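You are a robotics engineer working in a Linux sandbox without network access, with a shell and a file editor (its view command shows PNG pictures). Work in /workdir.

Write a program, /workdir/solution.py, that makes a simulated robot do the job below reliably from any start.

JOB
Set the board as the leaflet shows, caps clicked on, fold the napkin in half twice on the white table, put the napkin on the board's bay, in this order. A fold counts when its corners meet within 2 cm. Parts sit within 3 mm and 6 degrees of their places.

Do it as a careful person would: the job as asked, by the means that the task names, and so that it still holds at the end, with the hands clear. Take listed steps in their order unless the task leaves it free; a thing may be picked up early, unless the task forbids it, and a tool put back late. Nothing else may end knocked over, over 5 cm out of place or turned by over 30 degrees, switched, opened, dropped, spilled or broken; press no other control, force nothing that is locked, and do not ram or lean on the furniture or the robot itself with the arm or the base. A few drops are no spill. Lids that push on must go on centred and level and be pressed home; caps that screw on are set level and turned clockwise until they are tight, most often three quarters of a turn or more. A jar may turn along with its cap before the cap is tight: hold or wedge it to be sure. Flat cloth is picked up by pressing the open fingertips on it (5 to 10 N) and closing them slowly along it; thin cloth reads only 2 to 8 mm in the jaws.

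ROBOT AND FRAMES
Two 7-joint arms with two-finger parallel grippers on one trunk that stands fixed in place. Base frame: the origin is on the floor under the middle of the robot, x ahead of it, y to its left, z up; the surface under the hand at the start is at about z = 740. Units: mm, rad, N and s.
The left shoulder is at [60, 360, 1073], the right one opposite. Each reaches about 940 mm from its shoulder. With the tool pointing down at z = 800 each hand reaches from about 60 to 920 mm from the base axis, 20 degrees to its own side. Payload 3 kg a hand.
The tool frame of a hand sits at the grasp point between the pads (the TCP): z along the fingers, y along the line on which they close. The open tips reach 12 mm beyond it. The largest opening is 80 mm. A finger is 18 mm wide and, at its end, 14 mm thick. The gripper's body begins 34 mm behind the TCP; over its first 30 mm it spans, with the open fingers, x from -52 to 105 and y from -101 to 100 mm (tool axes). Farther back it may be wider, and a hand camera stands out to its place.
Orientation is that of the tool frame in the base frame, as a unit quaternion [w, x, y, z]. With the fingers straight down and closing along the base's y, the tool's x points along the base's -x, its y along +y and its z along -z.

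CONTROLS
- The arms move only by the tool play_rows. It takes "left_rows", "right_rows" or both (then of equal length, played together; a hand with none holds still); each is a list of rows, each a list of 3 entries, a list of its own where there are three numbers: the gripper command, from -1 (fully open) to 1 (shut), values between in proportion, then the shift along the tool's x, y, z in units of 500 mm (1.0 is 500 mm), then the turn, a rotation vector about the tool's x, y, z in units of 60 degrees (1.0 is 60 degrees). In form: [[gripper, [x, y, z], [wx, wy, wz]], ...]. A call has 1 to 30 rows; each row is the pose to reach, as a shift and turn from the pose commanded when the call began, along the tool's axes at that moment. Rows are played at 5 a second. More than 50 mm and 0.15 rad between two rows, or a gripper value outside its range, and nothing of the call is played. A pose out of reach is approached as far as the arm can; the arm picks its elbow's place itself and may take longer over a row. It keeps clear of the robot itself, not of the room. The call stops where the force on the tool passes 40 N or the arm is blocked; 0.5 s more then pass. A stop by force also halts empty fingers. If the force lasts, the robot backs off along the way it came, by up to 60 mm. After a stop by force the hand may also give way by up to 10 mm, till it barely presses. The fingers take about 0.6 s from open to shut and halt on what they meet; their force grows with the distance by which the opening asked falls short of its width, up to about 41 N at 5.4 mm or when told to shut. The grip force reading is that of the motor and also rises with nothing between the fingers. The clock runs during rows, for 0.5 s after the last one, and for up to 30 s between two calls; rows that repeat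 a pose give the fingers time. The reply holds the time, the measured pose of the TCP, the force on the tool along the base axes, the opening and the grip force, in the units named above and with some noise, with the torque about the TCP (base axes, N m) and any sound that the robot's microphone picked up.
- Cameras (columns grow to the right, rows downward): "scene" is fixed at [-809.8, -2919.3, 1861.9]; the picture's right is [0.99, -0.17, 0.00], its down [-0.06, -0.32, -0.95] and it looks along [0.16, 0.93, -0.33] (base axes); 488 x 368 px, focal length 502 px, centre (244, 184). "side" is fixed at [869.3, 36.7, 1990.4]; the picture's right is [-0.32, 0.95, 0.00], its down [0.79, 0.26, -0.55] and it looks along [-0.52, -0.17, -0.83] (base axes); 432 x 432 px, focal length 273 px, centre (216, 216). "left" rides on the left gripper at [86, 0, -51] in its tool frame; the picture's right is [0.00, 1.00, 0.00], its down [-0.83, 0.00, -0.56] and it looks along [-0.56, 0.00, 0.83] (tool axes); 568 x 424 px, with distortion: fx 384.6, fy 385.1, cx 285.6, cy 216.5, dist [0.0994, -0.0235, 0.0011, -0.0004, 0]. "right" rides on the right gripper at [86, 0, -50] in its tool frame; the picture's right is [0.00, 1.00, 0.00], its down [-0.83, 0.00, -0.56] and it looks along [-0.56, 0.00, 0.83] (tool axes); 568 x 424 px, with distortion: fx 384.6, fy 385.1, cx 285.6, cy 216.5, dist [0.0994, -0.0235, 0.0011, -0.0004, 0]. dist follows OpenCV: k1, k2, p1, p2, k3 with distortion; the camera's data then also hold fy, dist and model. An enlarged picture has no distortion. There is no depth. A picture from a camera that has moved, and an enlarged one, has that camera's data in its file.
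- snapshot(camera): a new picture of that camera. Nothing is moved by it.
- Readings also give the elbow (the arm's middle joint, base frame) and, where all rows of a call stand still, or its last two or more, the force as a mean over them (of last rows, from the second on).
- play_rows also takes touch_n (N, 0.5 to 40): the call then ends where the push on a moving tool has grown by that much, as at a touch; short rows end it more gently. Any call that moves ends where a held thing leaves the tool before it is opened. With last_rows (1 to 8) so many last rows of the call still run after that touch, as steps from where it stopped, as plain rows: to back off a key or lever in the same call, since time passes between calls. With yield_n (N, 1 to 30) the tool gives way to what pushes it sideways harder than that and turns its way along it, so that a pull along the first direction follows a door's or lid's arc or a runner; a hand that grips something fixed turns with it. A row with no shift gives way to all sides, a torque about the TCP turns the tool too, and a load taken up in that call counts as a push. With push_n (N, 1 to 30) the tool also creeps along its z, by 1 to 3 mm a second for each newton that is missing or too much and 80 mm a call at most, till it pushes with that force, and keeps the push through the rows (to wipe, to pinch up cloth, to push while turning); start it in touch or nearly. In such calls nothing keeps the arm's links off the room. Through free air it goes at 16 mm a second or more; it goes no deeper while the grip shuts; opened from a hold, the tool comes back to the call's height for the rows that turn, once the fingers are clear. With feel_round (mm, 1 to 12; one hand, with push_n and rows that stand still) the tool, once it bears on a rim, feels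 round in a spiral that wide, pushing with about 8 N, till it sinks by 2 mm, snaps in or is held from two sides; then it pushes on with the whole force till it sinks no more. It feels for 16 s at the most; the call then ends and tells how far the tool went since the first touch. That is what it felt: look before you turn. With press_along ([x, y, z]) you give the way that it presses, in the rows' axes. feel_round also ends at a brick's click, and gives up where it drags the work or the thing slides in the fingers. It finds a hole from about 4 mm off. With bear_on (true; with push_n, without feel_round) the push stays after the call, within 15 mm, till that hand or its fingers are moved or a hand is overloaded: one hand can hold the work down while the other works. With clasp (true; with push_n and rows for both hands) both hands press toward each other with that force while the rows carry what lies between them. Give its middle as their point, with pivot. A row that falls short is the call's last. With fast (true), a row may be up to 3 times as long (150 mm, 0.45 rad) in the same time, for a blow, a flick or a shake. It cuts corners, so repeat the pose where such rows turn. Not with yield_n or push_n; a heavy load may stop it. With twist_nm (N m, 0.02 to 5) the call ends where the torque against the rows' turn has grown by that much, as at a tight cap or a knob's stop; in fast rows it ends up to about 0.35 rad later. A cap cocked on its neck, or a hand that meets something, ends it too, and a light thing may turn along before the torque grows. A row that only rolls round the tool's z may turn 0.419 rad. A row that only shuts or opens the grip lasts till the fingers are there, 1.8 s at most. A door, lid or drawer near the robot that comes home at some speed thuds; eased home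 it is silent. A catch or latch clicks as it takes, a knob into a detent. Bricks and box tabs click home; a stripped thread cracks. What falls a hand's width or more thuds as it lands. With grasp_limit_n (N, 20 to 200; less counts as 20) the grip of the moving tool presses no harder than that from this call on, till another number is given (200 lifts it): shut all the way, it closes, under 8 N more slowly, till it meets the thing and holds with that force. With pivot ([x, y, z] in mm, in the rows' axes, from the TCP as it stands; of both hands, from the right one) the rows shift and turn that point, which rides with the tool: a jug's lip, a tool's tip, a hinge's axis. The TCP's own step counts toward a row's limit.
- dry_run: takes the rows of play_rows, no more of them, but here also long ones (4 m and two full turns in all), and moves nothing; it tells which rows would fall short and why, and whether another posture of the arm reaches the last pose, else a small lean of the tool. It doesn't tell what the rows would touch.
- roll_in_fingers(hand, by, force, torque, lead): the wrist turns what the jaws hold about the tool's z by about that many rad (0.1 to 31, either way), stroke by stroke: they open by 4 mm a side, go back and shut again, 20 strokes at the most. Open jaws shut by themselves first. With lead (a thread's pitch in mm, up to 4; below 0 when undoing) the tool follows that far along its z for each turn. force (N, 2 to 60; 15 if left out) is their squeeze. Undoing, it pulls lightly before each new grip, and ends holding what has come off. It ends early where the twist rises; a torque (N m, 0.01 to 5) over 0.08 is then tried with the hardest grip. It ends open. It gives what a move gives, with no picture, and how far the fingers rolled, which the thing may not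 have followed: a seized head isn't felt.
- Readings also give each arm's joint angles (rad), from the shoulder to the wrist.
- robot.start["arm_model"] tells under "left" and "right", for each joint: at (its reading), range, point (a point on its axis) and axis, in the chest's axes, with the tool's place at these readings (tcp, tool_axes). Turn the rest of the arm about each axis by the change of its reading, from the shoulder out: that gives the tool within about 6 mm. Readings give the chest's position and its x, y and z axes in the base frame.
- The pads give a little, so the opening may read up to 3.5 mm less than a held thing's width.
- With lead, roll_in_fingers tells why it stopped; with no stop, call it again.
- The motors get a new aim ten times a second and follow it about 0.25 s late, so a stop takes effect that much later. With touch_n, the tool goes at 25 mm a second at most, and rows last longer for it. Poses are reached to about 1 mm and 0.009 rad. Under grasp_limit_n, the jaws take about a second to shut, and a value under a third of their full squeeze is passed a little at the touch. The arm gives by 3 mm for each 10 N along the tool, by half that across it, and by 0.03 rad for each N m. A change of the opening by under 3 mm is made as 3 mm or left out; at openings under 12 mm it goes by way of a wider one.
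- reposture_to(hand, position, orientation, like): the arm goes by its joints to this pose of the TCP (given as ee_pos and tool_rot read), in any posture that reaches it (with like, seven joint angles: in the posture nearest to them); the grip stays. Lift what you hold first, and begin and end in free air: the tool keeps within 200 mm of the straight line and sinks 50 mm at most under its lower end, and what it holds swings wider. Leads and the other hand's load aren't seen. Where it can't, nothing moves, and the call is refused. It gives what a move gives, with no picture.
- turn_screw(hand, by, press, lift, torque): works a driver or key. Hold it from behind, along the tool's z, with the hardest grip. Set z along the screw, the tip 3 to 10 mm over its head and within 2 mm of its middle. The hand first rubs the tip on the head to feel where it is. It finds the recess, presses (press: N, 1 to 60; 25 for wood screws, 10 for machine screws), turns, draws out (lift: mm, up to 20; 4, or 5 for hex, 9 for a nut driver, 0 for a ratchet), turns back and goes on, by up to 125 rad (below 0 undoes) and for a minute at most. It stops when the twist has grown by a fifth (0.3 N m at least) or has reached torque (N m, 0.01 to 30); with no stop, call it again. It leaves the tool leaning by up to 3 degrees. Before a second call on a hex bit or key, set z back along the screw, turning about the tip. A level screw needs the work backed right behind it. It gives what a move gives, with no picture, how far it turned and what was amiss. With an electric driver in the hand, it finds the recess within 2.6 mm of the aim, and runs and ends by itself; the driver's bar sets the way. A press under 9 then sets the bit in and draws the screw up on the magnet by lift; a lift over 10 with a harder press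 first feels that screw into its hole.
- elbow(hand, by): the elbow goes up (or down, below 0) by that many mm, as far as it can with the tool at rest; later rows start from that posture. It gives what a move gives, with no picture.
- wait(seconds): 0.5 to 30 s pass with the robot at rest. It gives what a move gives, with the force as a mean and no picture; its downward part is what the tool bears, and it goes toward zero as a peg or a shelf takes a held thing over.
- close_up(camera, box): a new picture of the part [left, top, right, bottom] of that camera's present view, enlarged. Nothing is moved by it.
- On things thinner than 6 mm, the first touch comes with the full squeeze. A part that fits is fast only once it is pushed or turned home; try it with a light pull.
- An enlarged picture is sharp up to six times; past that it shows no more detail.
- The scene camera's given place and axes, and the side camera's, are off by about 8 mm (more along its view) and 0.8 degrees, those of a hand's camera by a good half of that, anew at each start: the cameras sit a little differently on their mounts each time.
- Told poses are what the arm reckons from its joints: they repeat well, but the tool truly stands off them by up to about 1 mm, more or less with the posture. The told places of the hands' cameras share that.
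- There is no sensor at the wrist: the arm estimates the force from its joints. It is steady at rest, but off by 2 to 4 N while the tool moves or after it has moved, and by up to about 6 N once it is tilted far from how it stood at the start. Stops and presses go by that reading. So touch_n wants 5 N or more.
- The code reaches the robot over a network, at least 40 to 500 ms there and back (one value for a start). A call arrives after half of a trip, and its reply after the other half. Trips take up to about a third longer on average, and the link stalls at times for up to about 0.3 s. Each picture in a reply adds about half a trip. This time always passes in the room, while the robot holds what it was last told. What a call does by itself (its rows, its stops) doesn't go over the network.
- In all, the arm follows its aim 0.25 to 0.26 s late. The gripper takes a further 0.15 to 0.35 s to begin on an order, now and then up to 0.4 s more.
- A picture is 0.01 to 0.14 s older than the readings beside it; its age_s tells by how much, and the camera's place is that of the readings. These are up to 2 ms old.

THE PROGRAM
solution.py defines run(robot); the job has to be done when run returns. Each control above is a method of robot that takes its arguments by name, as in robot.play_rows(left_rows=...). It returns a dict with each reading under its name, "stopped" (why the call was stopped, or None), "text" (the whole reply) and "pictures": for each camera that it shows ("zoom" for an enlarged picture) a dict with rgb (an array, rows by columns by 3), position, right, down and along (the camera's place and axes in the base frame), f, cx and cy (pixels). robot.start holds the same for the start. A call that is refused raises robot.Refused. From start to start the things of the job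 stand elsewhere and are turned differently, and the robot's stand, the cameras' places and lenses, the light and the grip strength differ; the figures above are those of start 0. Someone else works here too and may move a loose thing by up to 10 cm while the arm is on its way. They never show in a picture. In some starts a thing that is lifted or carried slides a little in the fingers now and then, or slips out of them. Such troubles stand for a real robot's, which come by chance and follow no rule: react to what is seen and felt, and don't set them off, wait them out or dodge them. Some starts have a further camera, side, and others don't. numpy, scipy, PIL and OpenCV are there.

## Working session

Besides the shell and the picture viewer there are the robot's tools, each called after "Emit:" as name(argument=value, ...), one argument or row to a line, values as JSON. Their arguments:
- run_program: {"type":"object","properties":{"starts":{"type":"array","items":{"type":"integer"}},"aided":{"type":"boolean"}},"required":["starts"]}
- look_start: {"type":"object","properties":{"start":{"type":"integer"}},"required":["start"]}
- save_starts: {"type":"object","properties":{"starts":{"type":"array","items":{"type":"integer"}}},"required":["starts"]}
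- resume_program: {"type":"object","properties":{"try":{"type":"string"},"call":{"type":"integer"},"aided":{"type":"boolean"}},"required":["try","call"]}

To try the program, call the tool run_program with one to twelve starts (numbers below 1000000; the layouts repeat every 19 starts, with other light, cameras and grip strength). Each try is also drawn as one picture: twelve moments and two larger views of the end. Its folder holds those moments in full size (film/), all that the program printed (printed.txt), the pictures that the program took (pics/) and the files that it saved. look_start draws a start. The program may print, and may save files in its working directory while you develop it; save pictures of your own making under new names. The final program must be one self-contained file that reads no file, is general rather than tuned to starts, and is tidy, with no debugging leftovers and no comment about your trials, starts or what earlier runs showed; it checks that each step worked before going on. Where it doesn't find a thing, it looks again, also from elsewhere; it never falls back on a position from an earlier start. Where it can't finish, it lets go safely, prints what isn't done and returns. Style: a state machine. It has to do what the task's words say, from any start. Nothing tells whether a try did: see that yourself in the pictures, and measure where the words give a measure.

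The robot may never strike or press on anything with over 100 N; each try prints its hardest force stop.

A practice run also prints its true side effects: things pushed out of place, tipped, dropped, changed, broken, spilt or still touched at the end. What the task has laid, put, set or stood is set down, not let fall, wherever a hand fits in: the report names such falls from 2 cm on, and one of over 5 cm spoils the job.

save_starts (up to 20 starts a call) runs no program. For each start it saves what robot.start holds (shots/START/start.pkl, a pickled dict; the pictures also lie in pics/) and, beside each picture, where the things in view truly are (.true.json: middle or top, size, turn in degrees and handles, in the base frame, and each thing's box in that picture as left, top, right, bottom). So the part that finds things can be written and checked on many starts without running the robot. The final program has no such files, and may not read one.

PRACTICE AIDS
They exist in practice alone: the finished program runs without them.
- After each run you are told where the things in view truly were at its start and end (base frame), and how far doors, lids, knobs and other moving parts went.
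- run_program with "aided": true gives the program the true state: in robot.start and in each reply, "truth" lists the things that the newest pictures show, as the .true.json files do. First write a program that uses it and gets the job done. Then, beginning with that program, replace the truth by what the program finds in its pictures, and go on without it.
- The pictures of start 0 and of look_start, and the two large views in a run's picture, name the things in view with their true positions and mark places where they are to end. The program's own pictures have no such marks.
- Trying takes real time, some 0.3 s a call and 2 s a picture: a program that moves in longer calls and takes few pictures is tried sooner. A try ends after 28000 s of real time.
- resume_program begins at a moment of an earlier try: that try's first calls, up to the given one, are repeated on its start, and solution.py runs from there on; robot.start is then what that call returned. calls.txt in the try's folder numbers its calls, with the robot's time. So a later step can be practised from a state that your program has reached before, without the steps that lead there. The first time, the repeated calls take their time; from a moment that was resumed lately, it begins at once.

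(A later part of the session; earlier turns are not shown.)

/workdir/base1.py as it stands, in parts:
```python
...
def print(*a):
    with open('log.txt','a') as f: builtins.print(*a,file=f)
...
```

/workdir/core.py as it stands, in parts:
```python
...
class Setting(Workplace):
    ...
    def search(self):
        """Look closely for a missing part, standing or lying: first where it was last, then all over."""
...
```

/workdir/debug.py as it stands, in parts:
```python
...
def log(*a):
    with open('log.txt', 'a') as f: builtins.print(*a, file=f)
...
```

Emit:
run_program(
  starts=[779,784,785,796,798,803,804,815,817,822,823,834],
  aided=true,
)

```text
start 779: the program ran to its end; ended at 316 s after 153 calls; force stops 0; side effects: mb napkin is still touched; picture: runs/042_start779/film.png
truly, at the start (base frame, mm): small martini glass middle [675.0, 222.0, 796.0], turned 63.0 degrees; copper cup middle [652.0, -3.0, 761.0], turned 176.0 degrees; olive dish middle [451.0, -311.0, 753.0], turned 174.0 degrees; vermouth atomiser middle [384.0, -330.0, 778.0], turned -99.0 degrees; small carafe middle [777.0, -339.0, 784.0], turned -33.0 degrees; carafe stopper middle [765.0, 179.0, 752.0], turned 30.0 degrees; atomiser cap middle [721.0, -190.0, 752.0], turned -12.0 degrees; napkin middle [478.0, 105.0, 740.0], its own corners [[345.0, 241.0, 741.0], [341.0, -19.0, 742.0], [604.0, -26.0, 741.0], [608.0, 234.0, 741.0]], 100% lying open; white table top [675.0, 410.0, 740.0], turned 90.0 degrees; board's bay top [450.0, -160.0, 753.0], turned -90.0 degrees; martini board middle [515.0, -160.0, 751.0], turned -90.0 degrees; small holder middle [660.0, 104.0, 746.0], turned -90.0 degrees; plum bitters bottle middle [607.0, -495.0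, 792.0], turned 12.0 degrees; lemon bitters bottle middle [525.0, -495.0, 792.0], turned 12.0 degrees; orange bitters bottle middle [690.0, -495.0, 792.0], turned 0.0 degrees; leaflet middle [927.0, -136.0, 873.0], turned -91.0 degrees
truly, at the end (base frame, mm): small martini glass middle [675.0, 222.0, 796.0], turned 63.0 degrees; copper cup middle [652.0, -3.0, 761.0], turned 176.0 degrees; olive dish middle [451.0, -311.0, 753.0], turned 174.0 degrees; vermouth atomiser middle [384.0, -330.0, 778.0], turned -99.0 degrees; small carafe middle [777.0, -339.0, 784.0], turned -33.0 degrees; napkin middle [437.0, 145.0, 743.0], its own corners [[422.0, 229.0, 751.0], [432.0, 227.0, 741.0], [429.0, 230.0, 741.0], [432.0, 229.0, 742.0]], 27% lying open; white table top [675.0, 410.0, 740.0], turned 90.0 degrees; board's bay top [450.0, -160.0, 753.0], turned -90.0 degrees; small holder middle [660.0, 104.0, 746.0], turned -90.0 degrees; martini board middle [515.0, -160.0, 751.0], turned -90.0 degrees; green dasher middle [464.0, -570.0, 772.0], turned 90.0 degrees; purple dasher middle [464.0, -620.0, 772.0], turned 90.0 degrees; red dust cap middle [412.0, -570.0, 757.0], turned 90.0 degrees; orange dasher middle [464.0, -520.0, 772.0], turned 90.0 degrees; yellow dust cap middle [412.0, -620.0, 757.0], turned 90.0 degrees; blue dust cap middle [412.0, -520.0, 757.0], turned 90.0 degrees
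pinch_middle: the fingers did not take one clean pleat
pinch_middle: the fingers did not take one clean pleat
pinch_corner: the fingers did not take the corner cleanly
pinch_corner: the fingers did not take the corner cleanly

start 784: the program ran to its end; ended at 563 s after 326 calls; force stops 0; side effects: mb napkin is still touched; picture: runs/042_start784/film.png
truly, at the start (base frame, mm): small martini glass middle [817.0, 171.0, 796.0], turned 115.0 degrees; copper cup middle [769.0, -1.0, 761.0], turned -139.0 degrees; olive dish middle [547.0, -333.0, 753.0], turned -118.0 degrees; vermouth atomiser middle [438.0, -355.0, 778.0], turned -178.0 degrees; small carafe middle [777.0, -99.0, 784.0], turned 155.0 degrees; carafe stopper middle [727.0, 289.0, 752.0], turned 71.0 degrees; atomiser cap middle [782.0, 162.0, 752.0], turned 30.0 degrees; napkin middle [517.0, 113.0, 740.0], its own corners [[362.0, 224.0, 741.0], [402.0, -32.0, 742.0], [662.0, 5.0, 741.0], [622.0, 262.0, 741.0]], 100% lying open; white table top [725.0, 410.0, 740.0], turned 90.0 degrees; board's bay top [500.0, -160.0, 753.0], turned -90.0 degrees; martini board middle [565.0, -160.0, 751.0], turned -90.0 degrees; small holder middle [717.0, 124.0, 746.0], turned -83.0 degrees; lemon bitters bottle middle [575.0, -495.0, 792.0], turned 12.0 degrees; orange dasher middle [514.0, -520.0, 772.0], turned 90.0 degrees; blue dust cap middle [462.0, -520.0, 757.0], turned 90.0 degrees; plum bitters bottle middle [657.0, -495.0, 792.0], turned 12.0 degrees
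truly, at the end (base frame, mm): small martini glass middle [817.0, 171.0, 796.0], turned 115.0 degrees; copper cup middle [769.0, -1.0, 761.0], turned -139.0 degrees; olive dish middle [547.0, -333.0, 753.0], turned -118.0 degrees; vermouth atomiser middle [438.0, -355.0, 778.0], turned -178.0 degrees; small carafe middle [777.0, -99.0, 784.0], turned 155.0 degrees; napkin middle [486.0, 97.0, 743.0], its own corners [[463.0, 183.0, 744.0], [487.0, 178.0, 741.0], [484.0, 182.0, 742.0], [483.0, 184.0, 742.0]], 29% lying open; white table top [725.0, 410.0, 740.0], turned 90.0 degrees; board's bay top [500.0, -160.0, 753.0], turned -90.0 degrees; martini board middle [565.0, -160.0, 751.0], turned -90.0 degrees; small holder middle [717.0, 124.0, 746.0], turned -83.0 degrees; red dust cap middle [462.0, -570.0, 757.0], turned 90.0 degrees; yellow dust cap middle [462.0, -620.0, 757.0], turned 90.0 degrees; green dasher middle [514.0, -570.0, 772.0], turned 90.0 degrees; blue dust cap middle [462.0, -520.0, 757.0], turned 90.0 degrees; purple dasher middle [514.0, -620.0, 772.0], turned 90.0 degrees; orange dasher middle [514.0, -520.0, 772.0], turned 90.0 degrees
pinch_corner: the fingers did not take the corner cleanly
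pinch_corner: the fingers did not take the corner cleanly
pinch_corner: the fingers did not take the corner cleanly
pinch_corner: the fingers did not take the corner cleanly

start 785: the program ran to its end; ended at 313 s after 170 calls; force stops 0; side effects: none; picture: runs/042_start785/film.png
truly, at the start (base frame, mm): small martini glass middle [814.0, 234.0, 796.0], turned 113.0 degrees; copper cup middle [731.0, -46.0, 761.0], turned 79.0 degrees; olive dish middle [473.0, -387.0, 753.0], turned 62.0 degrees; vermouth atomiser middle [561.0, -405.0, 778.0], turned 94.0 degrees; small carafe middle [714.0, -374.0, 784.0], turned -126.0 degrees; carafe stopper middle [737.0, 184.0, 752.0], turned 158.0 degrees; atomiser cap middle [798.0, 13.0, 752.0], turned -44.0 degrees; napkin middle [521.0, 96.0, 740.0], its own corners [[396.0, 239.0, 741.0], [377.0, -20.0, 742.0], [639.0, -42.0, 741.0], [658.0, 217.0, 741.0]], 100% lying open; white table top [725.0, 360.0, 740.0], turned 90.0 degrees; board's bay top [500.0, -210.0, 753.0], turned -90.0 degrees; lemon bitters bottle middle [575.0, -545.0, 792.0], turned 12.0 degrees; plum bitters bottle middle [657.0, -545.0, 792.0], turned 12.0 degrees; orange dasher middle [514.0, -570.0, 772.0], turned 90.0 degrees; orange bitters bottle middle [740.0, -545.0, 792.0], turned 0.0 degrees; martini board middle [565.0, -210.0, 751.0], turned -90.0 degrees; small holder middle [710.0, 54.0, 746.0], turned -90.0 degrees
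truly, at the end (base frame, mm): small martini glass middle [814.0, 234.0, 796.0], turned 113.0 degrees; copper cup middle [731.0, -46.0, 761.0], turned 79.0 degrees; olive dish middle [473.0, -387.0, 753.0], turned 62.0 degrees; vermouth atomiser middle [561.0, -405.0, 778.0], turned 94.0 degrees; small carafe middle [714.0, -374.0, 784.0], turned -126.0 degrees; napkin middle [476.0, -211.0, 758.0], its own corners [[451.0, -134.0, 757.0], [465.0, -117.0, 754.0], [466.0, -121.0, 755.0], [463.0, -134.0, 756.0]], 28% lying open; white table top [725.0, 360.0, 740.0], turned 90.0 degrees; board's bay top [500.0, -210.0, 753.0], turned -90.0 degrees; martini board middle [565.0, -210.0, 751.0], turned -90.0 degrees; blue dust cap middle [462.0, -570.0, 757.0], turned 90.0 degrees; red dust cap middle [462.0, -620.0, 757.0], turned 90.0 degrees; orange dasher middle [514.0, -570.0, 772.0], turned 90.0 degrees; green dasher middle [514.0, -620.0, 772.0], turned 90.0 degrees; yellow dust cap middle [462.0, -670.0, 757.0], turned 90.0 degrees; purple dasher middle [514.0, -670.0, 772.0], turned 90.0 degrees; lemon bitters bottle middle [575.0, -545.0, 792.0], turned 12.0 degrees

start 796: the program ran to its end; ended at 307 s after 172 calls; force stops 0; side effects: none; picture: runs/042_start796/film.png
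truly, at the start (base frame, mm): small martini glass middle [758.0, 90.0, 796.0], turned 47.0 degrees; copper cup middle [646.0, 294.0, 761.0], turned 114.0 degrees; olive dish middle [359.0, -368.0, 753.0], turned 112.0 degrees; vermouth atomiser middle [708.0, -418.0, 778.0], turned 26.0 degrees; small carafe middle [433.0, -362.0, 784.0], turned 0.0 degrees; carafe stopper middle [641.0, 171.0, 752.0], turned 93.0 degrees; atomiser cap middle [642.0, 218.0, 752.0], turned 118.0 degrees; napkin middle [461.0, 66.0, 740.0], its own corners [[313.0, 186.0, 741.0], [340.0, -73.0, 742.0], [601.0, -49.0, 741.0], [575.0, 209.0, 741.0]], 100% lying open; white table top [675.0, 360.0, 740.0], turned 90.0 degrees; board's bay top [450.0, -210.0, 753.0], turned -90.0 degrees; small holder middle [660.0, 54.0, 746.0], turned -90.0 degrees; martini board middle [515.0, -210.0, 751.0], turned -90.0 degrees; plum bitters bottle middle [607.0, -545.0, 792.0], turned 12.0 degrees; orange bitters bottle middle [690.0, -545.0, 792.0], turned 0.0 degrees; lemon bitters bottle middle [525.0, -545.0, 792.0], turned 12.0 degrees; leaflet middle [904.0, -194.0, 873.0], turned -91.0 degrees
truly, at the end (base frame, mm): small martini glass middle [758.0, 90.0, 796.0], turned 47.0 degrees; copper cup middle [646.0, 294.0, 761.0], turned 114.0 degrees; olive dish middle [359.0, -368.0, 753.0], turned 112.0 degrees; vermouth atomiser middle [708.0, -418.0, 778.0], turned 26.0 degrees; small carafe middle [434.0, -362.0, 784.0], turned 1.0 degrees; napkin middle [420.0, -214.0, 758.0], its own corners [[377.0, -147.0, 757.0], [391.0, -128.0, 754.0], [388.0, -129.0, 754.0], [390.0, -141.0, 756.0]], 28% lying open; white table top [675.0, 360.0, 740.0], turned 90.0 degrees; board's bay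 top [450.0, -210.0, 753.0], turned -90.0 degrees; orange dasher middle [464.0, -570.0, 772.0], turned 90.0 degrees; green dasher middle [464.0, -620.0, 772.0], turned 90.0 degrees; lemon bitters bottle middle [525.0, -545.0, 792.0], turned 12.0 degrees; blue dust cap middle [412.0, -570.0, 757.0], turned 90.0 degrees; red dust cap middle [412.0, -620.0, 757.0], turned 90.0 degrees; purple dasher middle [464.0, -670.0, 772.0], turned 90.0 degrees; yellow dust cap middle [412.0, -670.0, 757.0], turned 90.0 degrees; red dasher middle [464.0, -720.0, 772.0], turned 90.0 degrees

start 798: the program ran to its end; ended at 369 s after 188 calls; force stops 0; side effects: mb napkin is still touched; picture: runs/042_start798/film.png
truly, at the start (base frame, mm): small martini glass middle [675.0, 221.0, 796.0], turned 63.0 degrees; copper cup middle [652.0, -4.0, 761.0], turned 176.0 degrees; olive dish middle [451.0, -311.0, 753.0], turned 173.0 degrees; vermouth atomiser middle [384.0, -331.0, 778.0], turned -99.0 degrees; small carafe middle [777.0, -339.0, 784.0], turned -33.0 degrees; carafe stopper middle [765.0, 179.0, 752.0], turned 30.0 degrees; atomiser cap middle [721.0, -190.0, 752.0], turned -12.0 degrees; napkin middle [478.0, 105.0, 740.0], its own corners [[345.0, 241.0, 741.0], [341.0, -19.0, 742.0], [604.0, -26.0, 741.0], [608.0, 234.0, 741.0]], 100% lying open; white table top [675.0, 410.0, 740.0], turned 90.0 degrees; board's bay top [450.0, -160.0, 753.0], turned -90.0 degrees; martini board middle [515.0, -160.0, 751.0], turned -90.0 degrees; lemon bitters bottle middle [525.0, -495.0, 792.0], turned 12.0 degrees; small holder middle [660.0, 104.0, 746.0], turned -90.0 degrees; plum bitters bottle middle [607.0, -495.0, 792.0], turned 12.0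 degrees; orange dasher middle [464.0, -520.0, 772.0], turned 90.0 degrees; orange bitters bottle middle [690.0, -495.0, 792.0], turned 0.0 degrees
truly, at the end (base frame, mm): small martini glass middle [675.0, 221.0, 796.0], turned 63.0 degrees; copper cup middle [652.0, -4.0, 761.0], turned 176.0 degrees; olive dish middle [451.0, -311.0, 753.0], turned 173.0 degrees; vermouth atomiser middle [384.0, -331.0, 778.0], turned -99.0 degrees; small carafe middle [777.0, -339.0, 784.0], turned -33.0 degrees; napkin middle [446.0, 112.0, 743.0], its own corners [[445.0, 199.0, 747.0], [446.0, 200.0, 741.0], [446.0, 196.0, 742.0], [460.0, 198.0, 741.0]], 28% lying open; white table top [675.0, 410.0, 740.0], turned 90.0 degrees; board's bay top [450.0, -160.0, 753.0], turned -90.0 degrees; small holder middle [660.0, 104.0, 746.0], turned -90.0 degrees; martini board middle [515.0, -160.0, 751.0], turned -90.0 degrees; green dasher middle [464.0, -570.0, 772.0], turned 90.0 degrees; purple dasher middle [464.0, -620.0, 772.0], turned 90.0 degrees; red dust cap middle [412.0, -570.0, 757.0], turned 90.0 degrees; orange dasher middle [464.0, -520.0, 772.0], turned 90.0 degrees; yellow dust cap middle [412.0, -620.0, 757.0], turned 90.0 degrees; blue dust cap middle [412.0, -520.0, 757.0], turned 90.0 degrees
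pinch_middle: the fingers did not take one clean pleat
pinch_corner: the fingers did not take the corner cleanly
pinch_corner: the fingers did not take the corner cleanly
pinch_corner: the fingers did not take the corner cleanly

start 803: the program ran to its end; ended at 348 s after 193 calls; force stops 0; side effects: none; picture: runs/042_start803/film.png
truly, at the start (base frame, mm): small martini glass middle [817.0, 171.0, 796.0], turned 115.0 degrees; copper cup middle [769.0, -1.0, 761.0], turned -139.0 degrees; olive dish middle [547.0, -333.0, 753.0], turned -118.0 degrees; vermouth atomiser middle [438.0, -355.0, 778.0], turned -178.0 degrees; small carafe middle [777.0, -99.0, 784.0], turned 155.0 degrees; carafe stopper middle [727.0, 289.0, 752.0], turned 71.0 degrees; atomiser cap middle [782.0, 162.0, 752.0], turned 30.0 degrees; napkin middle [517.0, 113.0, 740.0], its own corners [[362.0, 224.0, 741.0], [402.0, -32.0, 742.0], [662.0, 5.0, 741.0], [622.0, 262.0, 741.0]], 100% lying open; white table top [725.0, 410.0, 740.0], turned 90.0 degrees; board's bay top [500.0, -160.0, 753.0], turned -90.0 degrees; martini board middle [565.0, -160.0, 751.0], turned -90.0 degrees; lemon bitters bottle middle [575.0, -495.0, 792.0], turned 12.0 degrees; plum bitters bottle middle [657.0, -495.0, 792.0], turned 12.0 degrees; small holder middle [717.0, 124.0, 746.0], turned -83.0 degrees; orange bitters bottle middle [740.0, -495.0, 792.0], turned 0.0 degrees; leaflet middle [937.0, -104.0, 873.0], turned -94.0 degrees
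truly, at the end (base frame, mm): small martini glass middle [817.0, 171.0, 796.0], turned 115.0 degrees; copper cup middle [769.0, -1.0, 761.0], turned -139.0 degrees; olive dish middle [547.0, -333.0, 753.0], turned -118.0 degrees; vermouth atomiser middle [438.0, -355.0, 778.0], turned -178.0 degrees; small carafe middle [777.0, -99.0, 784.0], turned 155.0 degrees; napkin middle [469.0, -161.0, 758.0], its own corners [[429.0, -79.0, 762.0], [447.0, -84.0, 754.0], [444.0, -85.0, 754.0], [438.0, -79.0, 754.0]], 27% lying open; white table top [725.0, 410.0, 740.0], turned 90.0 degrees; board's bay top [500.0, -160.0, 753.0], turned -90.0 degrees; red dust cap middle [462.0, -570.0, 757.0], turned 90.0 degrees; yellow dust cap middle [462.0, -620.0, 757.0], turned 90.0 degrees; green dasher middle [514.0, -570.0, 772.0], turned 90.0 degrees; blue dust cap middle [462.0, -520.0, 757.0], turned 90.0 degrees; purple dasher middle [514.0, -620.0, 772.0], turned 90.0 degrees; orange dasher middle [514.0, -520.0, 772.0], turned 90.0 degrees; purple dust cap middle [462.0, -670.0, 757.0], turned 90.0 degrees; red dasher middle [514.0, -670.0, 772.0], turned 90.0 degrees
pinch_corner: the fingers did not take the corner cleanly

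start 804: the program ran to its end; ended at 240 s after 116 calls; force stops 0; side effects: mb napkin is still touched; picture: runs/042_start804/film.png
truly, at the start (base frame, mm): small martini glass middle [814.0, 234.0, 796.0], turned 113.0 degrees; copper cup middle [731.0, -46.0, 761.0], turned 79.0 degrees; olive dish middle [473.0, -387.0, 753.0], turned 62.0 degrees; vermouth atomiser middle [561.0, -405.0, 778.0], turned 94.0 degrees; small carafe middle [714.0, -374.0, 784.0], turned -126.0 degrees; carafe stopper middle [737.0, 184.0, 752.0], turned 158.0 degrees; atomiser cap middle [798.0, 13.0, 752.0], turned -44.0 degrees; napkin middle [521.0, 96.0, 740.0], its own corners [[396.0, 239.0, 741.0], [377.0, -20.0, 742.0], [639.0, -42.0, 741.0], [658.0, 217.0, 741.0]], 100% lying open; white table top [725.0, 360.0, 740.0], turned 90.0 degrees; board's bay top [500.0, -210.0, 753.0], turned -90.0 degrees; small holder middle [710.0, 54.0, 746.0], turned -90.0 degrees; martini board middle [565.0, -210.0, 751.0], turned -90.0 degrees; lemon bitters bottle middle [575.0, -545.0, 792.0], turned 12.0 degrees; plum bitters bottle middle [657.0, -545.0, 792.0], turned 12.0 degrees; orange bitters bottle middle [740.0, -545.0, 792.0], turned 0.0 degrees
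truly, at the end (base frame, mm): small martini glass middle [814.0, 234.0, 796.0], turned 113.0 degrees; copper cup middle [731.0, -46.0, 761.0], turned 79.0 degrees; olive dish middle [473.0, -387.0, 753.0], turned 62.0 degrees; vermouth atomiser middle [561.0, -405.0, 778.0], turned 94.0 degrees; small carafe middle [714.0, -374.0, 784.0], turned -126.0 degrees; napkin middle [503.0, 46.0, 743.0], its own corners [[556.0, 179.0, 741.0], [560.0, -80.0, 741.0], [567.0, -79.0, 741.0], [553.0, 178.0, 746.0]], 51% lying open; white table top [725.0, 360.0, 740.0], turned 90.0 degrees; board's bay top [500.0, -210.0, 753.0], turned -90.0 degrees; small holder middle [710.0, 54.0, 746.0], turned -90.0 degrees; blue dust cap middle [462.0, -570.0, 757.0], turned 90.0 degrees; red dust cap middle [462.0, -620.0, 757.0], turned 90.0 degrees; orange dasher middle [514.0, -570.0, 772.0], turned 90.0 degrees; green dasher middle [514.0, -620.0, 772.0], turned 90.0 degrees; yellow dust cap middle [462.0, -670.0, 757.0], turned 90.0 degrees; lemon bitters bottle middle [575.0, -545.0, 792.0], turned 12.0 degrees; purple dasher middle [514.0, -670.0, 772.0], turned 90.0 degrees
pinch_end: the fingers did not take both layers cleanly
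pinch_end: the fingers did not take both layers cleanly
pinch_end: the fingers did not take both layers cleanly
pinch_end: the fingers did not take both layers cleanly

start 815: the program ran to its end; ended at 456 s after 218 calls; force stops 0; side effects: none; picture: runs/042_start815/film.png
truly, at the start (base frame, mm): small martini glass middle [758.0, 90.0, 796.0], turned 47.0 degrees; copper cup middle [646.0, 294.0, 761.0], turned 114.0 degrees; olive dish middle [359.0, -368.0, 753.0], turned 112.0 degrees; vermouth atomiser middle [708.0, -418.0, 778.0], turned 26.0 degrees; small carafe middle [433.0, -362.0, 784.0], turned 0.0 degrees; carafe stopper middle [641.0, 171.0, 752.0], turned 93.0 degrees; atomiser cap middle [642.0, 218.0, 752.0], turned 118.0 degrees; napkin middle [461.0, 66.0, 740.0], its own corners [[313.0, 186.0, 741.0], [340.0, -73.0, 742.0], [601.0, -49.0, 741.0], [575.0, 209.0, 741.0]], 100% lying open; white table top [675.0, 360.0, 740.0], turned 90.0 degrees; board's bay top [450.0, -210.0, 753.0], turned -90.0 degrees; martini board middle [515.0, -210.0, 751.0], turned -90.0 degrees; small holder middle [660.0, 54.0, 746.0], turned -90.0 degrees; lemon bitters bottle middle [525.0, -545.0, 792.0], turned 12.0 degrees; plum bitters bottle middle [607.0, -545.0, 792.0], turned 12.0 degrees; orange bitters bottle middle [690.0, -545.0, 792.0], turned 0.0 degrees; leaflet middle [904.0, -194.0, 873.0], turned -91.0 degrees
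truly, at the end (base frame, mm): small martini glass middle [758.0, 90.0, 796.0], turned 47.0 degrees; copper cup middle [646.0, 294.0, 761.0], turned 114.0 degrees; olive dish middle [359.0, -368.0, 753.0], turned 112.0 degrees; vermouth atomiser middle [708.0, -418.0, 778.0], turned 26.0 degrees; small carafe middle [433.0, -363.0, 784.0], turned 0.0 degrees; napkin middle [448.0, -203.0, 757.0], its own corners [[425.0, -116.0, 755.0], [448.0, -113.0, 758.0], [442.0, -122.0, 756.0], [452.0, -117.0, 758.0]], 28% lying open; white table top [675.0, 360.0, 740.0], turned 90.0 degrees; board's bay top [450.0, -210.0, 753.0], turned -90.0 degrees; martini board middle [515.0, -210.0, 751.0], turned -90.0 degrees; orange dasher middle [464.0, -570.0, 772.0], turned 90.0 degrees; green dasher middle [464.0, -620.0, 772.0], turned 90.0 degrees; blue dust cap middle [412.0, -570.0, 757.0], turned 90.0 degrees; lemon bitters bottle middle [525.0, -545.0, 792.0], turned 12.0 degrees; red dust cap middle [412.0, -620.0, 757.0], turned 90.0 degrees; purple dasher middle [464.0, -670.0, 772.0], turned 90.0 degrees; yellow dust cap middle [412.0, -670.0, 757.0], turned 90.0 degrees
pinch_middle: the fingers did not take one clean pleat
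pinch_end: the fingers did not take both layers cleanly
pinch_end: the fingers did not take both layers cleanly

start 817: the program ran to its end; ended at 285 s after 145 calls; force stops 0; side effects: mb napkin is still touched; picture: runs/042_start817/film.png
truly, at the start (base frame, mm): small martini glass middle [675.0, 221.0, 796.0], turned 63.0 degrees; copper cup middle [652.0, -4.0, 761.0], turned 176.0 degrees; olive dish middle [451.0, -311.0, 753.0], turned 173.0 degrees; vermouth atomiser middle [384.0, -331.0, 778.0], turned -99.0 degrees; small carafe middle [777.0, -339.0, 784.0], turned -33.0 degrees; carafe stopper middle [765.0, 179.0, 752.0], turned 30.0 degrees; atomiser cap middle [721.0, -190.0, 752.0], turned -12.0 degrees; napkin middle [478.0, 105.0, 740.0], its own corners [[345.0, 241.0, 741.0], [341.0, -19.0, 742.0], [604.0, -26.0, 741.0], [608.0, 234.0, 741.0]], 100% lying open; white table top [675.0, 410.0, 740.0], turned 90.0 degrees; board's bay top [450.0, -160.0, 753.0], turned -90.0 degrees; small holder middle [660.0, 104.0, 746.0], turned -90.0 degrees; martini board middle [515.0, -160.0, 751.0], turned -90.0 degrees; plum bitters bottle middle [607.0, -495.0, 792.0], turned 12.0 degrees; lemon bitters bottle middle [525.0, -495.0, 792.0], turned 12.0 degrees; orange bitters bottle middle [690.0, -495.0, 792.0], turned 0.0 degrees; leaflet middle [927.0, -137.0, 873.0], turned -91.0 degrees
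truly, at the end (base frame, mm): small martini glass middle [675.0, 221.0, 796.0], turned 63.0 degrees; copper cup middle [652.0, -4.0, 761.0], turned 176.0 degrees; olive dish middle [451.0, -311.0, 753.0], turned 173.0 degrees; vermouth atomiser middle [384.0, -331.0, 778.0], turned -99.0 degrees; small carafe middle [777.0, -339.0, 784.0], turned -33.0 degrees; atomiser cap middle [721.0, -190.0, 752.0], turned -12.0 degrees; napkin middle [446.0, 172.0, 743.0], its own corners [[424.0, 259.0, 742.0], [455.0, 249.0, 741.0], [436.0, 259.0, 741.0], [446.0, 262.0, 741.0]], 29% lying open; white table top [675.0, 410.0, 740.0], turned 90.0 degrees; board's bay top [450.0, -160.0, 753.0], turned -90.0 degrees; small holder middle [660.0, 104.0, 746.0], turned -90.0 degrees; martini board middle [515.0, -160.0, 751.0], turned -90.0 degrees; green dasher middle [464.0, -570.0, 772.0], turned 90.0 degrees; purple dasher middle [464.0, -620.0, 772.0], turned 90.0 degrees; red dust cap middle [412.0, -570.0, 757.0], turned 90.0 degrees; orange dasher middle [464.0, -520.0, 772.0], turned 90.0 degrees; yellow dust cap middle [412.0, -620.0, 757.0], turned 90.0 degrees
pinch_corner: the fingers did not take the corner cleanly
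pinch_corner: the fingers did not take the corner cleanly
pinch_corner: the fingers did not take the corner cleanly
pinch_corner: the fingers did not take the corner cleanly

start 822: the program ran to its end; ended at 301 s after 180 calls; force stops 0; side effects: none; picture: runs/042_start822/film.png
truly, at the start (base frame, mm): small martini glass middle [817.0, 171.0, 796.0], turned 115.0 degrees; copper cup middle [769.0, -1.0, 761.0], turned -139.0 degrees; olive dish middle [547.0, -333.0, 753.0], turned -118.0 degrees; vermouth atomiser middle [438.0, -355.0, 778.0], turned -178.0 degrees; small carafe middle [777.0, -99.0, 784.0], turned 155.0 degrees; carafe stopper middle [727.0, 289.0, 752.0], turned 71.0 degrees; atomiser cap middle [782.0, 162.0, 752.0], turned 30.0 degrees; napkin middle [517.0, 113.0, 740.0], its own corners [[362.0, 224.0, 741.0], [402.0, -32.0, 742.0], [662.0, 5.0, 741.0], [622.0, 262.0, 741.0]], 100% lying open; white table top [725.0, 410.0, 740.0], turned 90.0 degrees; board's bay top [500.0, -160.0, 753.0], turned -90.0 degrees; martini board middle [565.0, -160.0, 751.0], turned -90.0 degrees; small holder middle [717.0, 124.0, 746.0], turned -83.0 degrees; lemon bitters bottle middle [575.0, -495.0, 792.0], turned 12.0 degrees; green t-shirt middle [554.0, 601.0, 753.0], its own corners (two of the hem, then the upper outer ends) [[749.0, 376.0, 742.0], [749.0, 796.0, 741.0], [429.0, 855.0, 752.0], [444.0, 368.0, 776.0]], the middle of its top edge [417.0, 611.0, 743.0], 45% lying open; plum bitters bottle middle [657.0, -495.0, 792.0], turned 12.0 degrees
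truly, at the end (base frame, mm): small martini glass middle [817.0, 171.0, 796.0], turned 115.0 degrees; copper cup middle [769.0, -1.0, 761.0], turned -139.0 degrees; olive dish middle [547.0, -333.0, 753.0], turned -118.0 degrees; vermouth atomiser middle [438.0, -355.0, 778.0], turned -178.0 degrees; small carafe middle [777.0, -99.0, 784.0], turned 155.0 degrees; napkin middle [464.0, -163.0, 758.0], its own corners [[425.0, -84.0, 761.0], [426.0, -87.0, 754.0], [427.0, -91.0, 755.0], [432.0, -81.0, 754.0]], 27% lying open; white table top [725.0, 410.0, 740.0], turned 90.0 degrees; board's bay top [500.0, -160.0, 753.0], turned -90.0 degrees; red dust cap middle [462.0, -570.0, 757.0], turned 90.0 degrees; yellow dust cap middle [462.0, -620.0, 757.0], turned 90.0 degrees; green dasher middle [514.0, -570.0, 772.0], turned 90.0 degrees; blue dust cap middle [462.0, -520.0, 757.0], turned 90.0 degrees; purple dasher middle [514.0, -620.0, 772.0], turned 90.0 degrees; orange dasher middle [514.0, -520.0, 772.0], turned 90.0 degrees; purple dust cap middle [462.0, -670.0, 757.0], turned 90.0 degrees; red dasher middle [514.0, -670.0, 772.0], turned 90.0 degrees

start 823: the program ran to its end; ended at 344 s after 158 calls; force stops 0; side effects: none; picture: runs/042_start823/film.png
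truly, at the start (base frame, mm): small martini glass middle [814.0, 234.0, 796.0], turned 113.0 degrees; copper cup middle [731.0, -46.0, 761.0], turned 79.0 degrees; olive dish middle [473.0, -387.0, 753.0], turned 62.0 degrees; vermouth atomiser middle [561.0, -405.0, 778.0], turned 94.0 degrees; small carafe middle [714.0, -374.0, 784.0], turned -126.0 degrees; napkin middle [521.0, 96.0, 740.0], its own corners [[396.0, 239.0, 741.0], [377.0, -20.0, 742.0], [639.0, -42.0, 741.0], [658.0, 217.0, 741.0]], 100% lying open; white table top [725.0, 360.0, 740.0], turned 90.0 degrees; board's bay top [500.0, -210.0, 753.0], turned -90.0 degrees; green t-shirt middle [554.0, 551.0, 753.0], its own corners (two of the hem, then the upper outer ends) [[748.0, 326.0, 742.0], [749.0, 747.0, 741.0], [429.0, 805.0, 752.0], [444.0, 318.0, 776.0]], the middle of its top edge [417.0, 562.0, 743.0], 45% lying open; lemon bitters bottle middle [575.0, -545.0, 792.0], turned 12.0 degrees; plum bitters bottle middle [657.0, -545.0, 792.0], turned 12.0 degrees; martini board middle [565.0, -210.0, 751.0], turned -90.0 degrees; orange bitters bottle middle [740.0, -545.0, 792.0], turned 0.0 degrees
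truly, at the end (base frame, mm): small martini glass middle [814.0, 234.0, 796.0], turned 113.0 degrees; copper cup middle [731.0, -46.0, 761.0], turned 79.0 degrees; olive dish middle [473.0, -387.0, 753.0], turned 62.0 degrees; vermouth atomiser middle [561.0, -405.0, 778.0], turned 94.0 degrees; small carafe middle [714.0, -374.0, 784.0], turned -126.0 degrees; napkin middle [477.0, -211.0, 758.0], its own corners [[454.0, -134.0, 760.0], [461.0, -125.0, 754.0], [459.0, -122.0, 755.0], [474.0, -126.0, 755.0]], 28% lying open; white table top [725.0, 360.0, 740.0], turned 90.0 degrees; board's bay top [500.0, -210.0, 753.0], turned -90.0 degrees; martini board middle [565.0, -210.0, 751.0], turned -90.0 degrees; blue dust cap middle [462.0, -570.0, 757.0], turned 90.0 degrees; red dust cap middle [462.0, -620.0, 757.0], turned 90.0 degrees; orange dasher middle [514.0, -570.0, 772.0], turned 90.0 degrees; green dasher middle [514.0, -620.0, 772.0], turned 90.0 degrees; yellow dust cap middle [462.0, -670.0, 757.0], turned 90.0 degrees; purple dasher middle [514.0, -670.0, 772.0], turned 90.0 degrees; lemon bitters bottle middle [575.0, -545.0, 792.0], turned 12.0 degrees

start 834: the program ran to its end; ended at 301 s after 158 calls; force stops 0; side effects: none; picture: runs/042_start834/film.png
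truly, at the start (base frame, mm): small martini glass middle [758.0, 90.0, 796.0], turned 47.0 degrees; copper cup middle [646.0, 294.0, 761.0], turned 114.0 degrees; olive dish middle [359.0, -368.0, 753.0], turned 112.0 degrees; vermouth atomiser middle [708.0, -418.0, 778.0], turned 26.0 degrees; small carafe middle [433.0, -362.0, 784.0], turned 0.0 degrees; carafe stopper middle [641.0, 171.0, 752.0], turned 93.0 degrees; atomiser cap middle [642.0, 218.0, 752.0], turned 118.0 degrees; napkin middle [461.0, 66.0, 740.0], its own corners [[313.0, 186.0, 741.0], [340.0, -73.0, 742.0], [601.0, -49.0, 741.0], [575.0, 209.0, 741.0]], 100% lying open; white table top [675.0, 360.0, 740.0], turned 90.0 degrees; board's bay top [450.0, -210.0, 753.0], turned -90.0 degrees; martini board middle [515.0, -210.0, 751.0], turned -90.0 degrees; lemon bitters bottle middle [525.0, -545.0, 792.0], turned 12.0 degrees; small holder middle [660.0, 54.0, 746.0], turned -90.0 degrees; plum bitters bottle middle [607.0, -545.0, 792.0], turned 12.0 degrees; orange bitters bottle middle [690.0, -545.0, 792.0], turned 0.0 degrees
truly, at the end (base frame, mm): small martini glass middle [758.0, 90.0, 796.0], turned 47.0 degrees; copper cup middle [646.0, 294.0, 761.0], turned 114.0 degrees; olive dish middle [359.0, -368.0, 753.0], turned 112.0 degrees; vermouth atomiser middle [708.0, -418.0, 778.0], turned 26.0 degrees; small carafe middle [433.0, -364.0, 784.0], turned 0.0 degrees; napkin middle [449.0, -200.0, 757.0], its own corners [[449.0, -112.0, 763.0], [455.0, -113.0, 762.0], [453.0, -120.0, 758.0], [458.0, -115.0, 761.0]], 27% lying open; white table top [675.0, 360.0, 740.0], turned 90.0 degrees; board's bay top [450.0, -210.0, 753.0], turned -90.0 degrees; martini board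 middle [515.0, -210.0, 751.0], turned -90.0 degrees; orange dasher middle [464.0, -570.0, 772.0], turned 90.0 degrees; green dasher middle [464.0, -620.0, 772.0], turned 90.0 degrees; blue dust cap middle [412.0, -570.0, 757.0], turned 90.0 degrees; lemon bitters bottle middle [525.0, -545.0, 792.0], turned 12.0 degrees; red dust cap middle [412.0, -620.0, 757.0], turned 90.0 degrees; purple dasher middle [464.0, -670.0, 772.0], turned 90.0 degrees; yellow dust cap middle [412.0, -670.0, 757.0], turned 90.0 degrees
```

```bash
cd /workdir && python cs.py 042 -v | sed -E 's/firs:[0-9]+ //; s/seco:([0-9]+)\[[^]]*\]/seco:\1/g; s/(pinc|lift|down):([0-9]+)\[[^]]*\]/\1:\2/g' | cut -c1-420; for d in runs/042*; do echo -n "${d: -3} "; grep "NOTE look_at" $d/log.txt | awk '{printf "%d ", $6}'; echo; done
```

```text
779 L0 {ins=32,roll=2} X([5.4,2.2],) X([7.0,2.2],) w=[2.2,2.2] w=5.8 seco:12 turn:9[1,-4 3,-3 7,-3] X(13.4,) reco:14[-6,0 4,-3 5,-1] X(13.4,)
784 L5 {ins=26,roll=2} w=[2.1,2.3] w=5.7 seco:7 turn:7[-2,-3 4,-5 4,-2] w=10.1 pinc:10 dumm:10[-7,-2 2,-5 3,-2] turn:12[-9,-2 3,-4 3,-1] !L X(0.0,) reco:17[-14,3 2,-4 2,0] turn:18[-15,2 2,-4 1,1] X(0.0,) reco:21[-18,4 2,-4 0,2] turn:22[-19,3 2,-4 -1,2] w=2.9 pinc:22 dumm:21[-19,1 2,-4 0,2] turn:21[-19,1 2,-5 0,1] w=2.9 pinc:22 !L lift:22 down:22 drag:22[-19,0 3,-4 0,2] w=3.6 pinc:22 !L lift:23 down:23 drag:23[-20,-1 
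785 L6 {ins=26} w=[3.8,4.2] !L w=5.4 seco:8 turn:10[-6,-6 4,-4 1,-4] w=3.5 pinc:25 dumm:25[-17,-16 4,-2 -6,-12] turn:25[-20,-10 4,-3 -9,-10] w=2.6 pinc:27 dumm:25[-21,-13 3,-4 -8,-13] w=3.2 pinc:24 lift:24 down:23 drag:22[-15,-13 -1,4 -3,-13]
796 L17 {ins=32,last=6} w=[3.9,2.0] w=6.2 seco:11 turn:11[-4,-6 5,-4 4,-5] !L !L w=7.3 pinc:23 dumm:24[-13,-14 7,-2 -2,-10] turn:23[-17,-10 6,-4 -5,-9] w=5.9 pinc:24 dumm:24[-14,-15 6,-2 -2,-12] turn:23[-18,-9 5,-4 -5,-10] !L w=6.2 pinc:25 lift:24 down:24 drag:23[-11,-18 3,1 2,-12]
798 L0 {ins=26,roll=2} X([5.8,2.0],) w=[2.0,2.0] w=7.5 seco:15 turn:14[4,4 2,-5 13,5] X(0.0,) reco:15[-1,6 2,-1 12,7] !L w=3.8 pinc:15 dumm:17[1,6 2,4 15,2] turn:17[0,6 1,4 15,4] X(0.0,) reco:18[-1,6 1,4 15,2] turn:18[-2,6 1,5 14,4] X(0.0,)
803 L5 {ins=26} w=[1.9,1.9] !L w=5.7 !L seco:8 turn:11[-5,-5 3,-4 3,-2] !L X(0.0,) reco:14[-8,1 2,-3 1,-1] w=3.7 pinc:14 dumm:17[-10,3 4,-1 -1,2] turn:18[-11,7 3,-1 -1,3] w=3.6 pinc:18 dumm:21[-14,5 4,-1 -3,4] turn:20[-12,8 4,-2 -2,4] w=3.6 pinc:20 lift:20 down:18 drag:20[-15,6 3,1 -6,6]
804 L6 {ins=32,last=6} w=[2.0,3.9] X(4.2,) reco:16 X(11.2,) reco:9 X(10.9,) reco:6 !L X(10.4,)
815 L17 {ins=32,roll=2} X([5.4,2.2],) w=[2.2,2.2] X(4.3,) reco:8 !L X(3.2,) reco:9 !L w=5.1 !L seco:17 turn:19[-5,0 9,-4 14,3] !L w=4.6 pinc:21 dumm:23[-10,0 8,-2 13,2] turn:23[-11,-1 8,-2 12,3] !L w=3.8 pinc:26 dumm:26[-15,5 7,-5 11,2] turn:26[-15,4 9,-3 11,4] w=4.3 pinc:27 lift:26 down:27 drag:27[-17,6 6,9 10,5]
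817 L0 {ins=26} w=[4.2,2.1] w=5.5 seco:22 turn:24[-5,-1 18,-10 12,2] X(0.0,) reco:30[-10,0 19,-10 10,4] !L X(0.0,) reco:32[-11,1 19,-10 10,4] X(1.8,) reco:31[-11,1 18,-10 9,4] X(0.0,)
822 L5 {ins=32,last=6} w=[2.4,1.9] w=5.4 seco:10 turn:10[3,2 0,-1 9,4] w=7.0 pinc:10 dumm:10[1,7 2,0 7,8] turn:10[2,6 1,0 8,6] w=6.2 pinc:11 dumm:10[0,6 2,1 7,8] turn:10[2,5 2,0 9,5] w=7.0 pinc:10 !L lift:11 down:10 drag:11[-2,7 -1,4 5,10]
823 L6 {ins=32,roll=2} w=[1.9,4.4] w=5.5 seco:7 turn:12[-5,-1 4,-5 5,0] !L w=4.1 pinc:15 dumm:14[-6,-4 3,-5 6,-3] turn:14[-6,-3 3,-4 6,-2] !L w=3.3 pinc:15 dumm:18[-7,-9 4,-4 9,-2] !L w=3.0 pinc:16 lift:19 down:20 drag:22[-5,-12 2,-3 15,-4]
834 L17 {ins=26,roll=2} w=[2.2,2.2] w=5.8 seco:6 turn:10[-1,1 2,-1 6,2] w=2.9 pinc:9 dumm:9[1,4 4,3 7,3] turn:9[0,4 4,3 7,3] w=3.2 pinc:7 dumm:9[0,4 3,4 7,3] w=3.5 pinc:9 lift:8 down:10 drag:10[-4,8 2,7 5,5]
779 -1 0 1 0 0 135 138 
784 8 0 0 135 126 136 131 134 131 135 136 134 136 135 136 136 
785 -4 0 0 135 151 135 137 146 
796 4 0 0 135 153 136 153 135 157 
798 0 1 0 -2 135 135 123 134 130 135 
803 8 0 0 135 132 149 136 148 135 157 
804 -4 0 0 0 0 
815 4 3 0 0 0 -2 135 133 135 126 133 136 
817 -1 0 -1 134 138 138 136 
822 8 0 -1 134 148 134 151 134 159 
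823 -4 0 0 135 132 135 141 144 
834 4 0 0 135 133 135 133 131 
```

```bash
cd /workdir; cat > c1.py <<'P'
# fold-1 corner offsets and end-sweep readings
import sys,glob,re,numpy as np
np.set_printoptions(suppress=True,precision=1,linewidth=200)
for d in sorted(sum((glob.glob('runs/'+a+'*') for a in sys.argv[1:]),[])):
    L=open(d+'/log.txt').read()
    if 'STATE first_fold' not in L: continue
    w=re.findall(r'NOTE pinch_middle \w+ (\[.*\])',L)[-1]
    S=L[L.index('STATE first_fold'):]
    m=re.search(r'look_at_napkin.*?(\[\[.*\]\])',S); C=np.array(eval(m[1]))
    i=S.find('STATE pinch_end'); E=S[i:S.find('STATE',i+5)]
    pr=re.findall(r"push_n.*?l (\[.*?\]) F=(\[.*?\]) T=(\[.*?\]) w=([\d.]+) gf=([\d.]+)",E)
    print(d[5:8],d[-3:],w,'L',C[3]-C[0],'R',C[2]-C[1],'| z',[eval(p[0])[2] for p in pr],'Tx',[eval(p[2])[0] for p in pr],'w',[p[3] for p in pr[1:]],'!L' if 'left the' in E else '')
P
python c1.py 038 039 040 041 042
```

```text
038 663 [2.0, 2.0] L [-3  1  1] R [5 3 1] | z [] Tx [] w [] 
038 665 [2.0, 2.0] L [-2 -1  1] R [6 1 1] | z [] Tx [] w [] !L
038 671 [2.3, 2.1] L [-3 -1  1] R [4 0 0] | z [] Tx [] w [] !L
038 684 [2.1, 1.9] L [-2  1  2] R [6 2 1] | z [] Tx [] w [] !L
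038 689 [1.9, 2.2] L [-2  0  1] R [6 0 0] | z [] Tx [] w [] 
038 691 [2.0, 2.0] L [-2  0  1] R [6 1 1] | z [] Tx [] w [] 
038 701 [2.3, 1.9] L [-2 -1  1] R [3 1 1] | z [] Tx [] w [] !L
039 709 [2.2, 2.0] L [-1 -2  1] R [2 2 1] | z [753.2, 753.6, 753.7] Tx [0.03, -0.09, -0.16] w ['11.8', '5.3'] 
039 720 [2.3, 2.3] L [-1 -2  1] R [ 2 -1  1] | z [752.9, 753.4, 753.4] Tx [-0.09, 0.14, 0.1] w ['11.8', '5.3'] 
039 722 [2.2, 2.5] L [-5  0  2] R [7 0 0] | z [753.3, 753.6, 753.6] Tx [-0.12, 0.18, 0.17] w ['11.9', '6.1'] 
039 727 [2.4, 2.4] L [-3  1  1] R [5 1 1] | z [753.5, 753.7, 753.8] Tx [0.12, -0.08, -0.12] w ['11.7', '5.4'] 
039 728 [2.4, 2.4] L [-2 -3  1] R [2 0 1] | z [753.0, 753.5, 753.6] Tx [-0.21, -0.19, -0.11] w ['11.9', '6.0'] 
039 729 [2.4, 2.1] L [28 -6  0] R [ 3 -3  1] | z [753.0, 753.6, 753.3, 753.0] Tx [-0.26, -0.08, -0.17, 0.09] w ['11.6', '4.1', '60.3'] !L
039 739 [2.0, 2.0] L [-2 -1  1] R [5 1 1] | z [753.0, 753.4, 753.4] Tx [-0.11, -0.08, 0.04] w ['9.9', '5.5'] 
039 741 [2.9, 2.4] L [-2 -3  1] R [2 1 0] | z [753.1, 753.5, 753.5] Tx [0.05, 0.01, 0.13] w ['11.5', '5.4'] 
039 746 [3.2, 2.5] L [-2 -2  1] R [2 0 1] | z [753.3, 753.5, 753.6] Tx [0.05, 0.05, 0.14] w ['11.2', '5.5'] 
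039 748 [2.1, 2.4] L [29 -5  0] R [ 5 -1  1] | z [753.5, 753.7, 753.8, 753.4] Tx [0.17, -0.01, -0.02, 0.19] w ['13.5', '4.5', '60.9'] 
040 762 [2.1, 2.1] L [-1 -3  1] R [3 2 1] | z [753.1, 753.6, 753.7] Tx [0.13, 0.07, 0.16] w ['11.5', '5.5'] 
040 765 [2.0, 2.2] L [-1 -2  1] R [4 3 1] | z [752.8, 753.3, 753.3] Tx [-0.21, 0.07, 0.02] w ['12.9', '5.3'] 
040 767 [4.3, 2.0] L [-3  1  1] R [10  3  0] | z [753.4, 753.6, 753.6] Tx [0.16, -0.02, -0.05] w ['12.5', '5.9'] 
040 770 [4.3, 2.4] L [-5  0  1] R [6 1 1] | z [753.1, 753.5, 753.6] Tx [-0.11, 0.02, -0.04] w ['11.8', '5.5'] 
040 778 [2.3, 2.1] L [-1 -2  1] R [3 1 1] | z [753.1, 753.5, 753.6] Tx [-0.18, -0.18, -0.1] w ['12.0', '5.3'] 
041 761 [2.1, 2.1] L [-1 -2  1] R [6 0 1] | z [753.4, 753.6, 753.6] Tx [0.32, 0.38, 0.3] w ['11.5', '5.3'] 
041 763 [3.8, 2.0] L [-3 -1  1] R [3 0 1] | z [753.5, 753.6, 753.6] Tx [0.09, -0.02, -0.09] w ['11.8', '5.5'] 
041 764 [2.0, 2.0] L [-3  0  1] R [4 2 1] | z [753.2, 753.6, 753.7] Tx [-0.14, 0.32, 0.18] w ['12.0', '5.6'] 
041 766 [2.0, 2.0] L [-2 -2  1] R [4 1 1] | z [752.9, 753.3, 753.4] Tx [0.23, -0.25, -0.08] w ['11.7', '5.3'] 
041 769 [4.0, 2.0] L [-3  1  1] R [8 2 0] | z [753.2, 753.5, 753.7] Tx [-0.28, -0.01, -0.1] w ['11.8', '5.6'] 
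041 771 [4.0, 2.2] L [-2  1  0] R [11  2  0] | z [753.3, 753.6, 753.7] Tx [-0.18, -0.02, -0.17] w ['12.6', '5.8'] 
041 772 [3.4, 4.2] L [-3  1  1] R [6 3 1] | z [753.6, 753.8, 753.9] Tx [-0.1, -0.18, -0.18] w ['10.6', '5.3'] 
041 773 [3.7, 1.9] L [-2  1  1] R [7 2 1] | z [753.5, 753.8, 753.8] Tx [-0.13, 0.11, 0.2] w ['12.1', '5.6'] 
041 776 [2.1, 2.3] L [-2  0  1] R [4 0 1] | z [753.5, 753.9, 753.9] Tx [0.32, 0.21, 0.14] w ['11.7', '5.5'] 
042 779 [2.2, 2.2] L [-3 -1  1] R [4 0 1] | z [753.1, 753.2, 753.3] Tx [0.11, 0.12, 0.04] w ['11.8', '5.8'] 
042 784 [2.1, 2.3] L [-4  0  1] R [7 2 1] | z [753.0, 753.6, 753.7] Tx [-0.21, -0.17, -0.16] w ['11.7', '5.7'] 
042 785 [3.8, 4.2] L [-3 -1  1] R [5 0 1] | z [753.1, 753.9, 753.7] Tx [0.07, -0.19, -0.28] w ['11.8', '5.4'] !L
042 796 [3.9, 2.0] L [-3  2  1] R [9 2 1] | z [752.7, 753.0, 753.0] Tx [0.19, -0.08, -0.07] w ['12.0', '6.2'] 
042 798 [2.0, 2.0] L [-5 -2  1] R [ 5 -2  1] | z [753.1, 753.6, 753.7] Tx [0.29, 0.08, 0.26] w ['12.5', '7.5'] 
042 803 [1.9, 1.9] L [-1 -1  1] R [5 1 1] | z [753.6, 754.0, 754.3] Tx [-0.24, -0.13, -0.03] w ['12.2', '5.7'] !L
042 804 [2.0, 3.9] L [-1  0  1] R [7 1 0] | z [752.9, 753.3, 753.4, 753.2] Tx [0.0, -0.09, -0.1, -0.03] w ['12.0', '4.2', '60.2'] 
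042 815 [2.2, 2.2] L [-2  2  1] R [8 2 1] | z [752.9, 753.2, 753.3, 753.1] Tx [0.01, 0.08, 0.07, 0.24] w ['11.9', '4.3', '60.2'] 
042 817 [4.2, 2.1] L [0 4 2] R [23  6  0] | z [753.0, 753.5, 753.6] Tx [-0.14, -0.05, -0.1] w ['11.7', '5.5'] 
042 822 [2.4, 1.9] L [-1 -3  1] R [2 0 1] | z [753.1, 753.3, 753.3] Tx [-0.09, 0.06, 0.04] w ['11.6', '5.4'] 
042 823 [1.9, 4.4] L [-3  0  1] R [6 0 0] | z [753.2, 753.6, 753.7] Tx [0.38, 0.06, 0.06] w ['12.2', '5.5'] 
042 834 [2.2, 2.2] L [-2 -2  1] R [3 2 1] | z [753.3, 753.6, 753.7] Tx [0.03, -0.09, 0.0] w ['12.5', '5.8'] 
```

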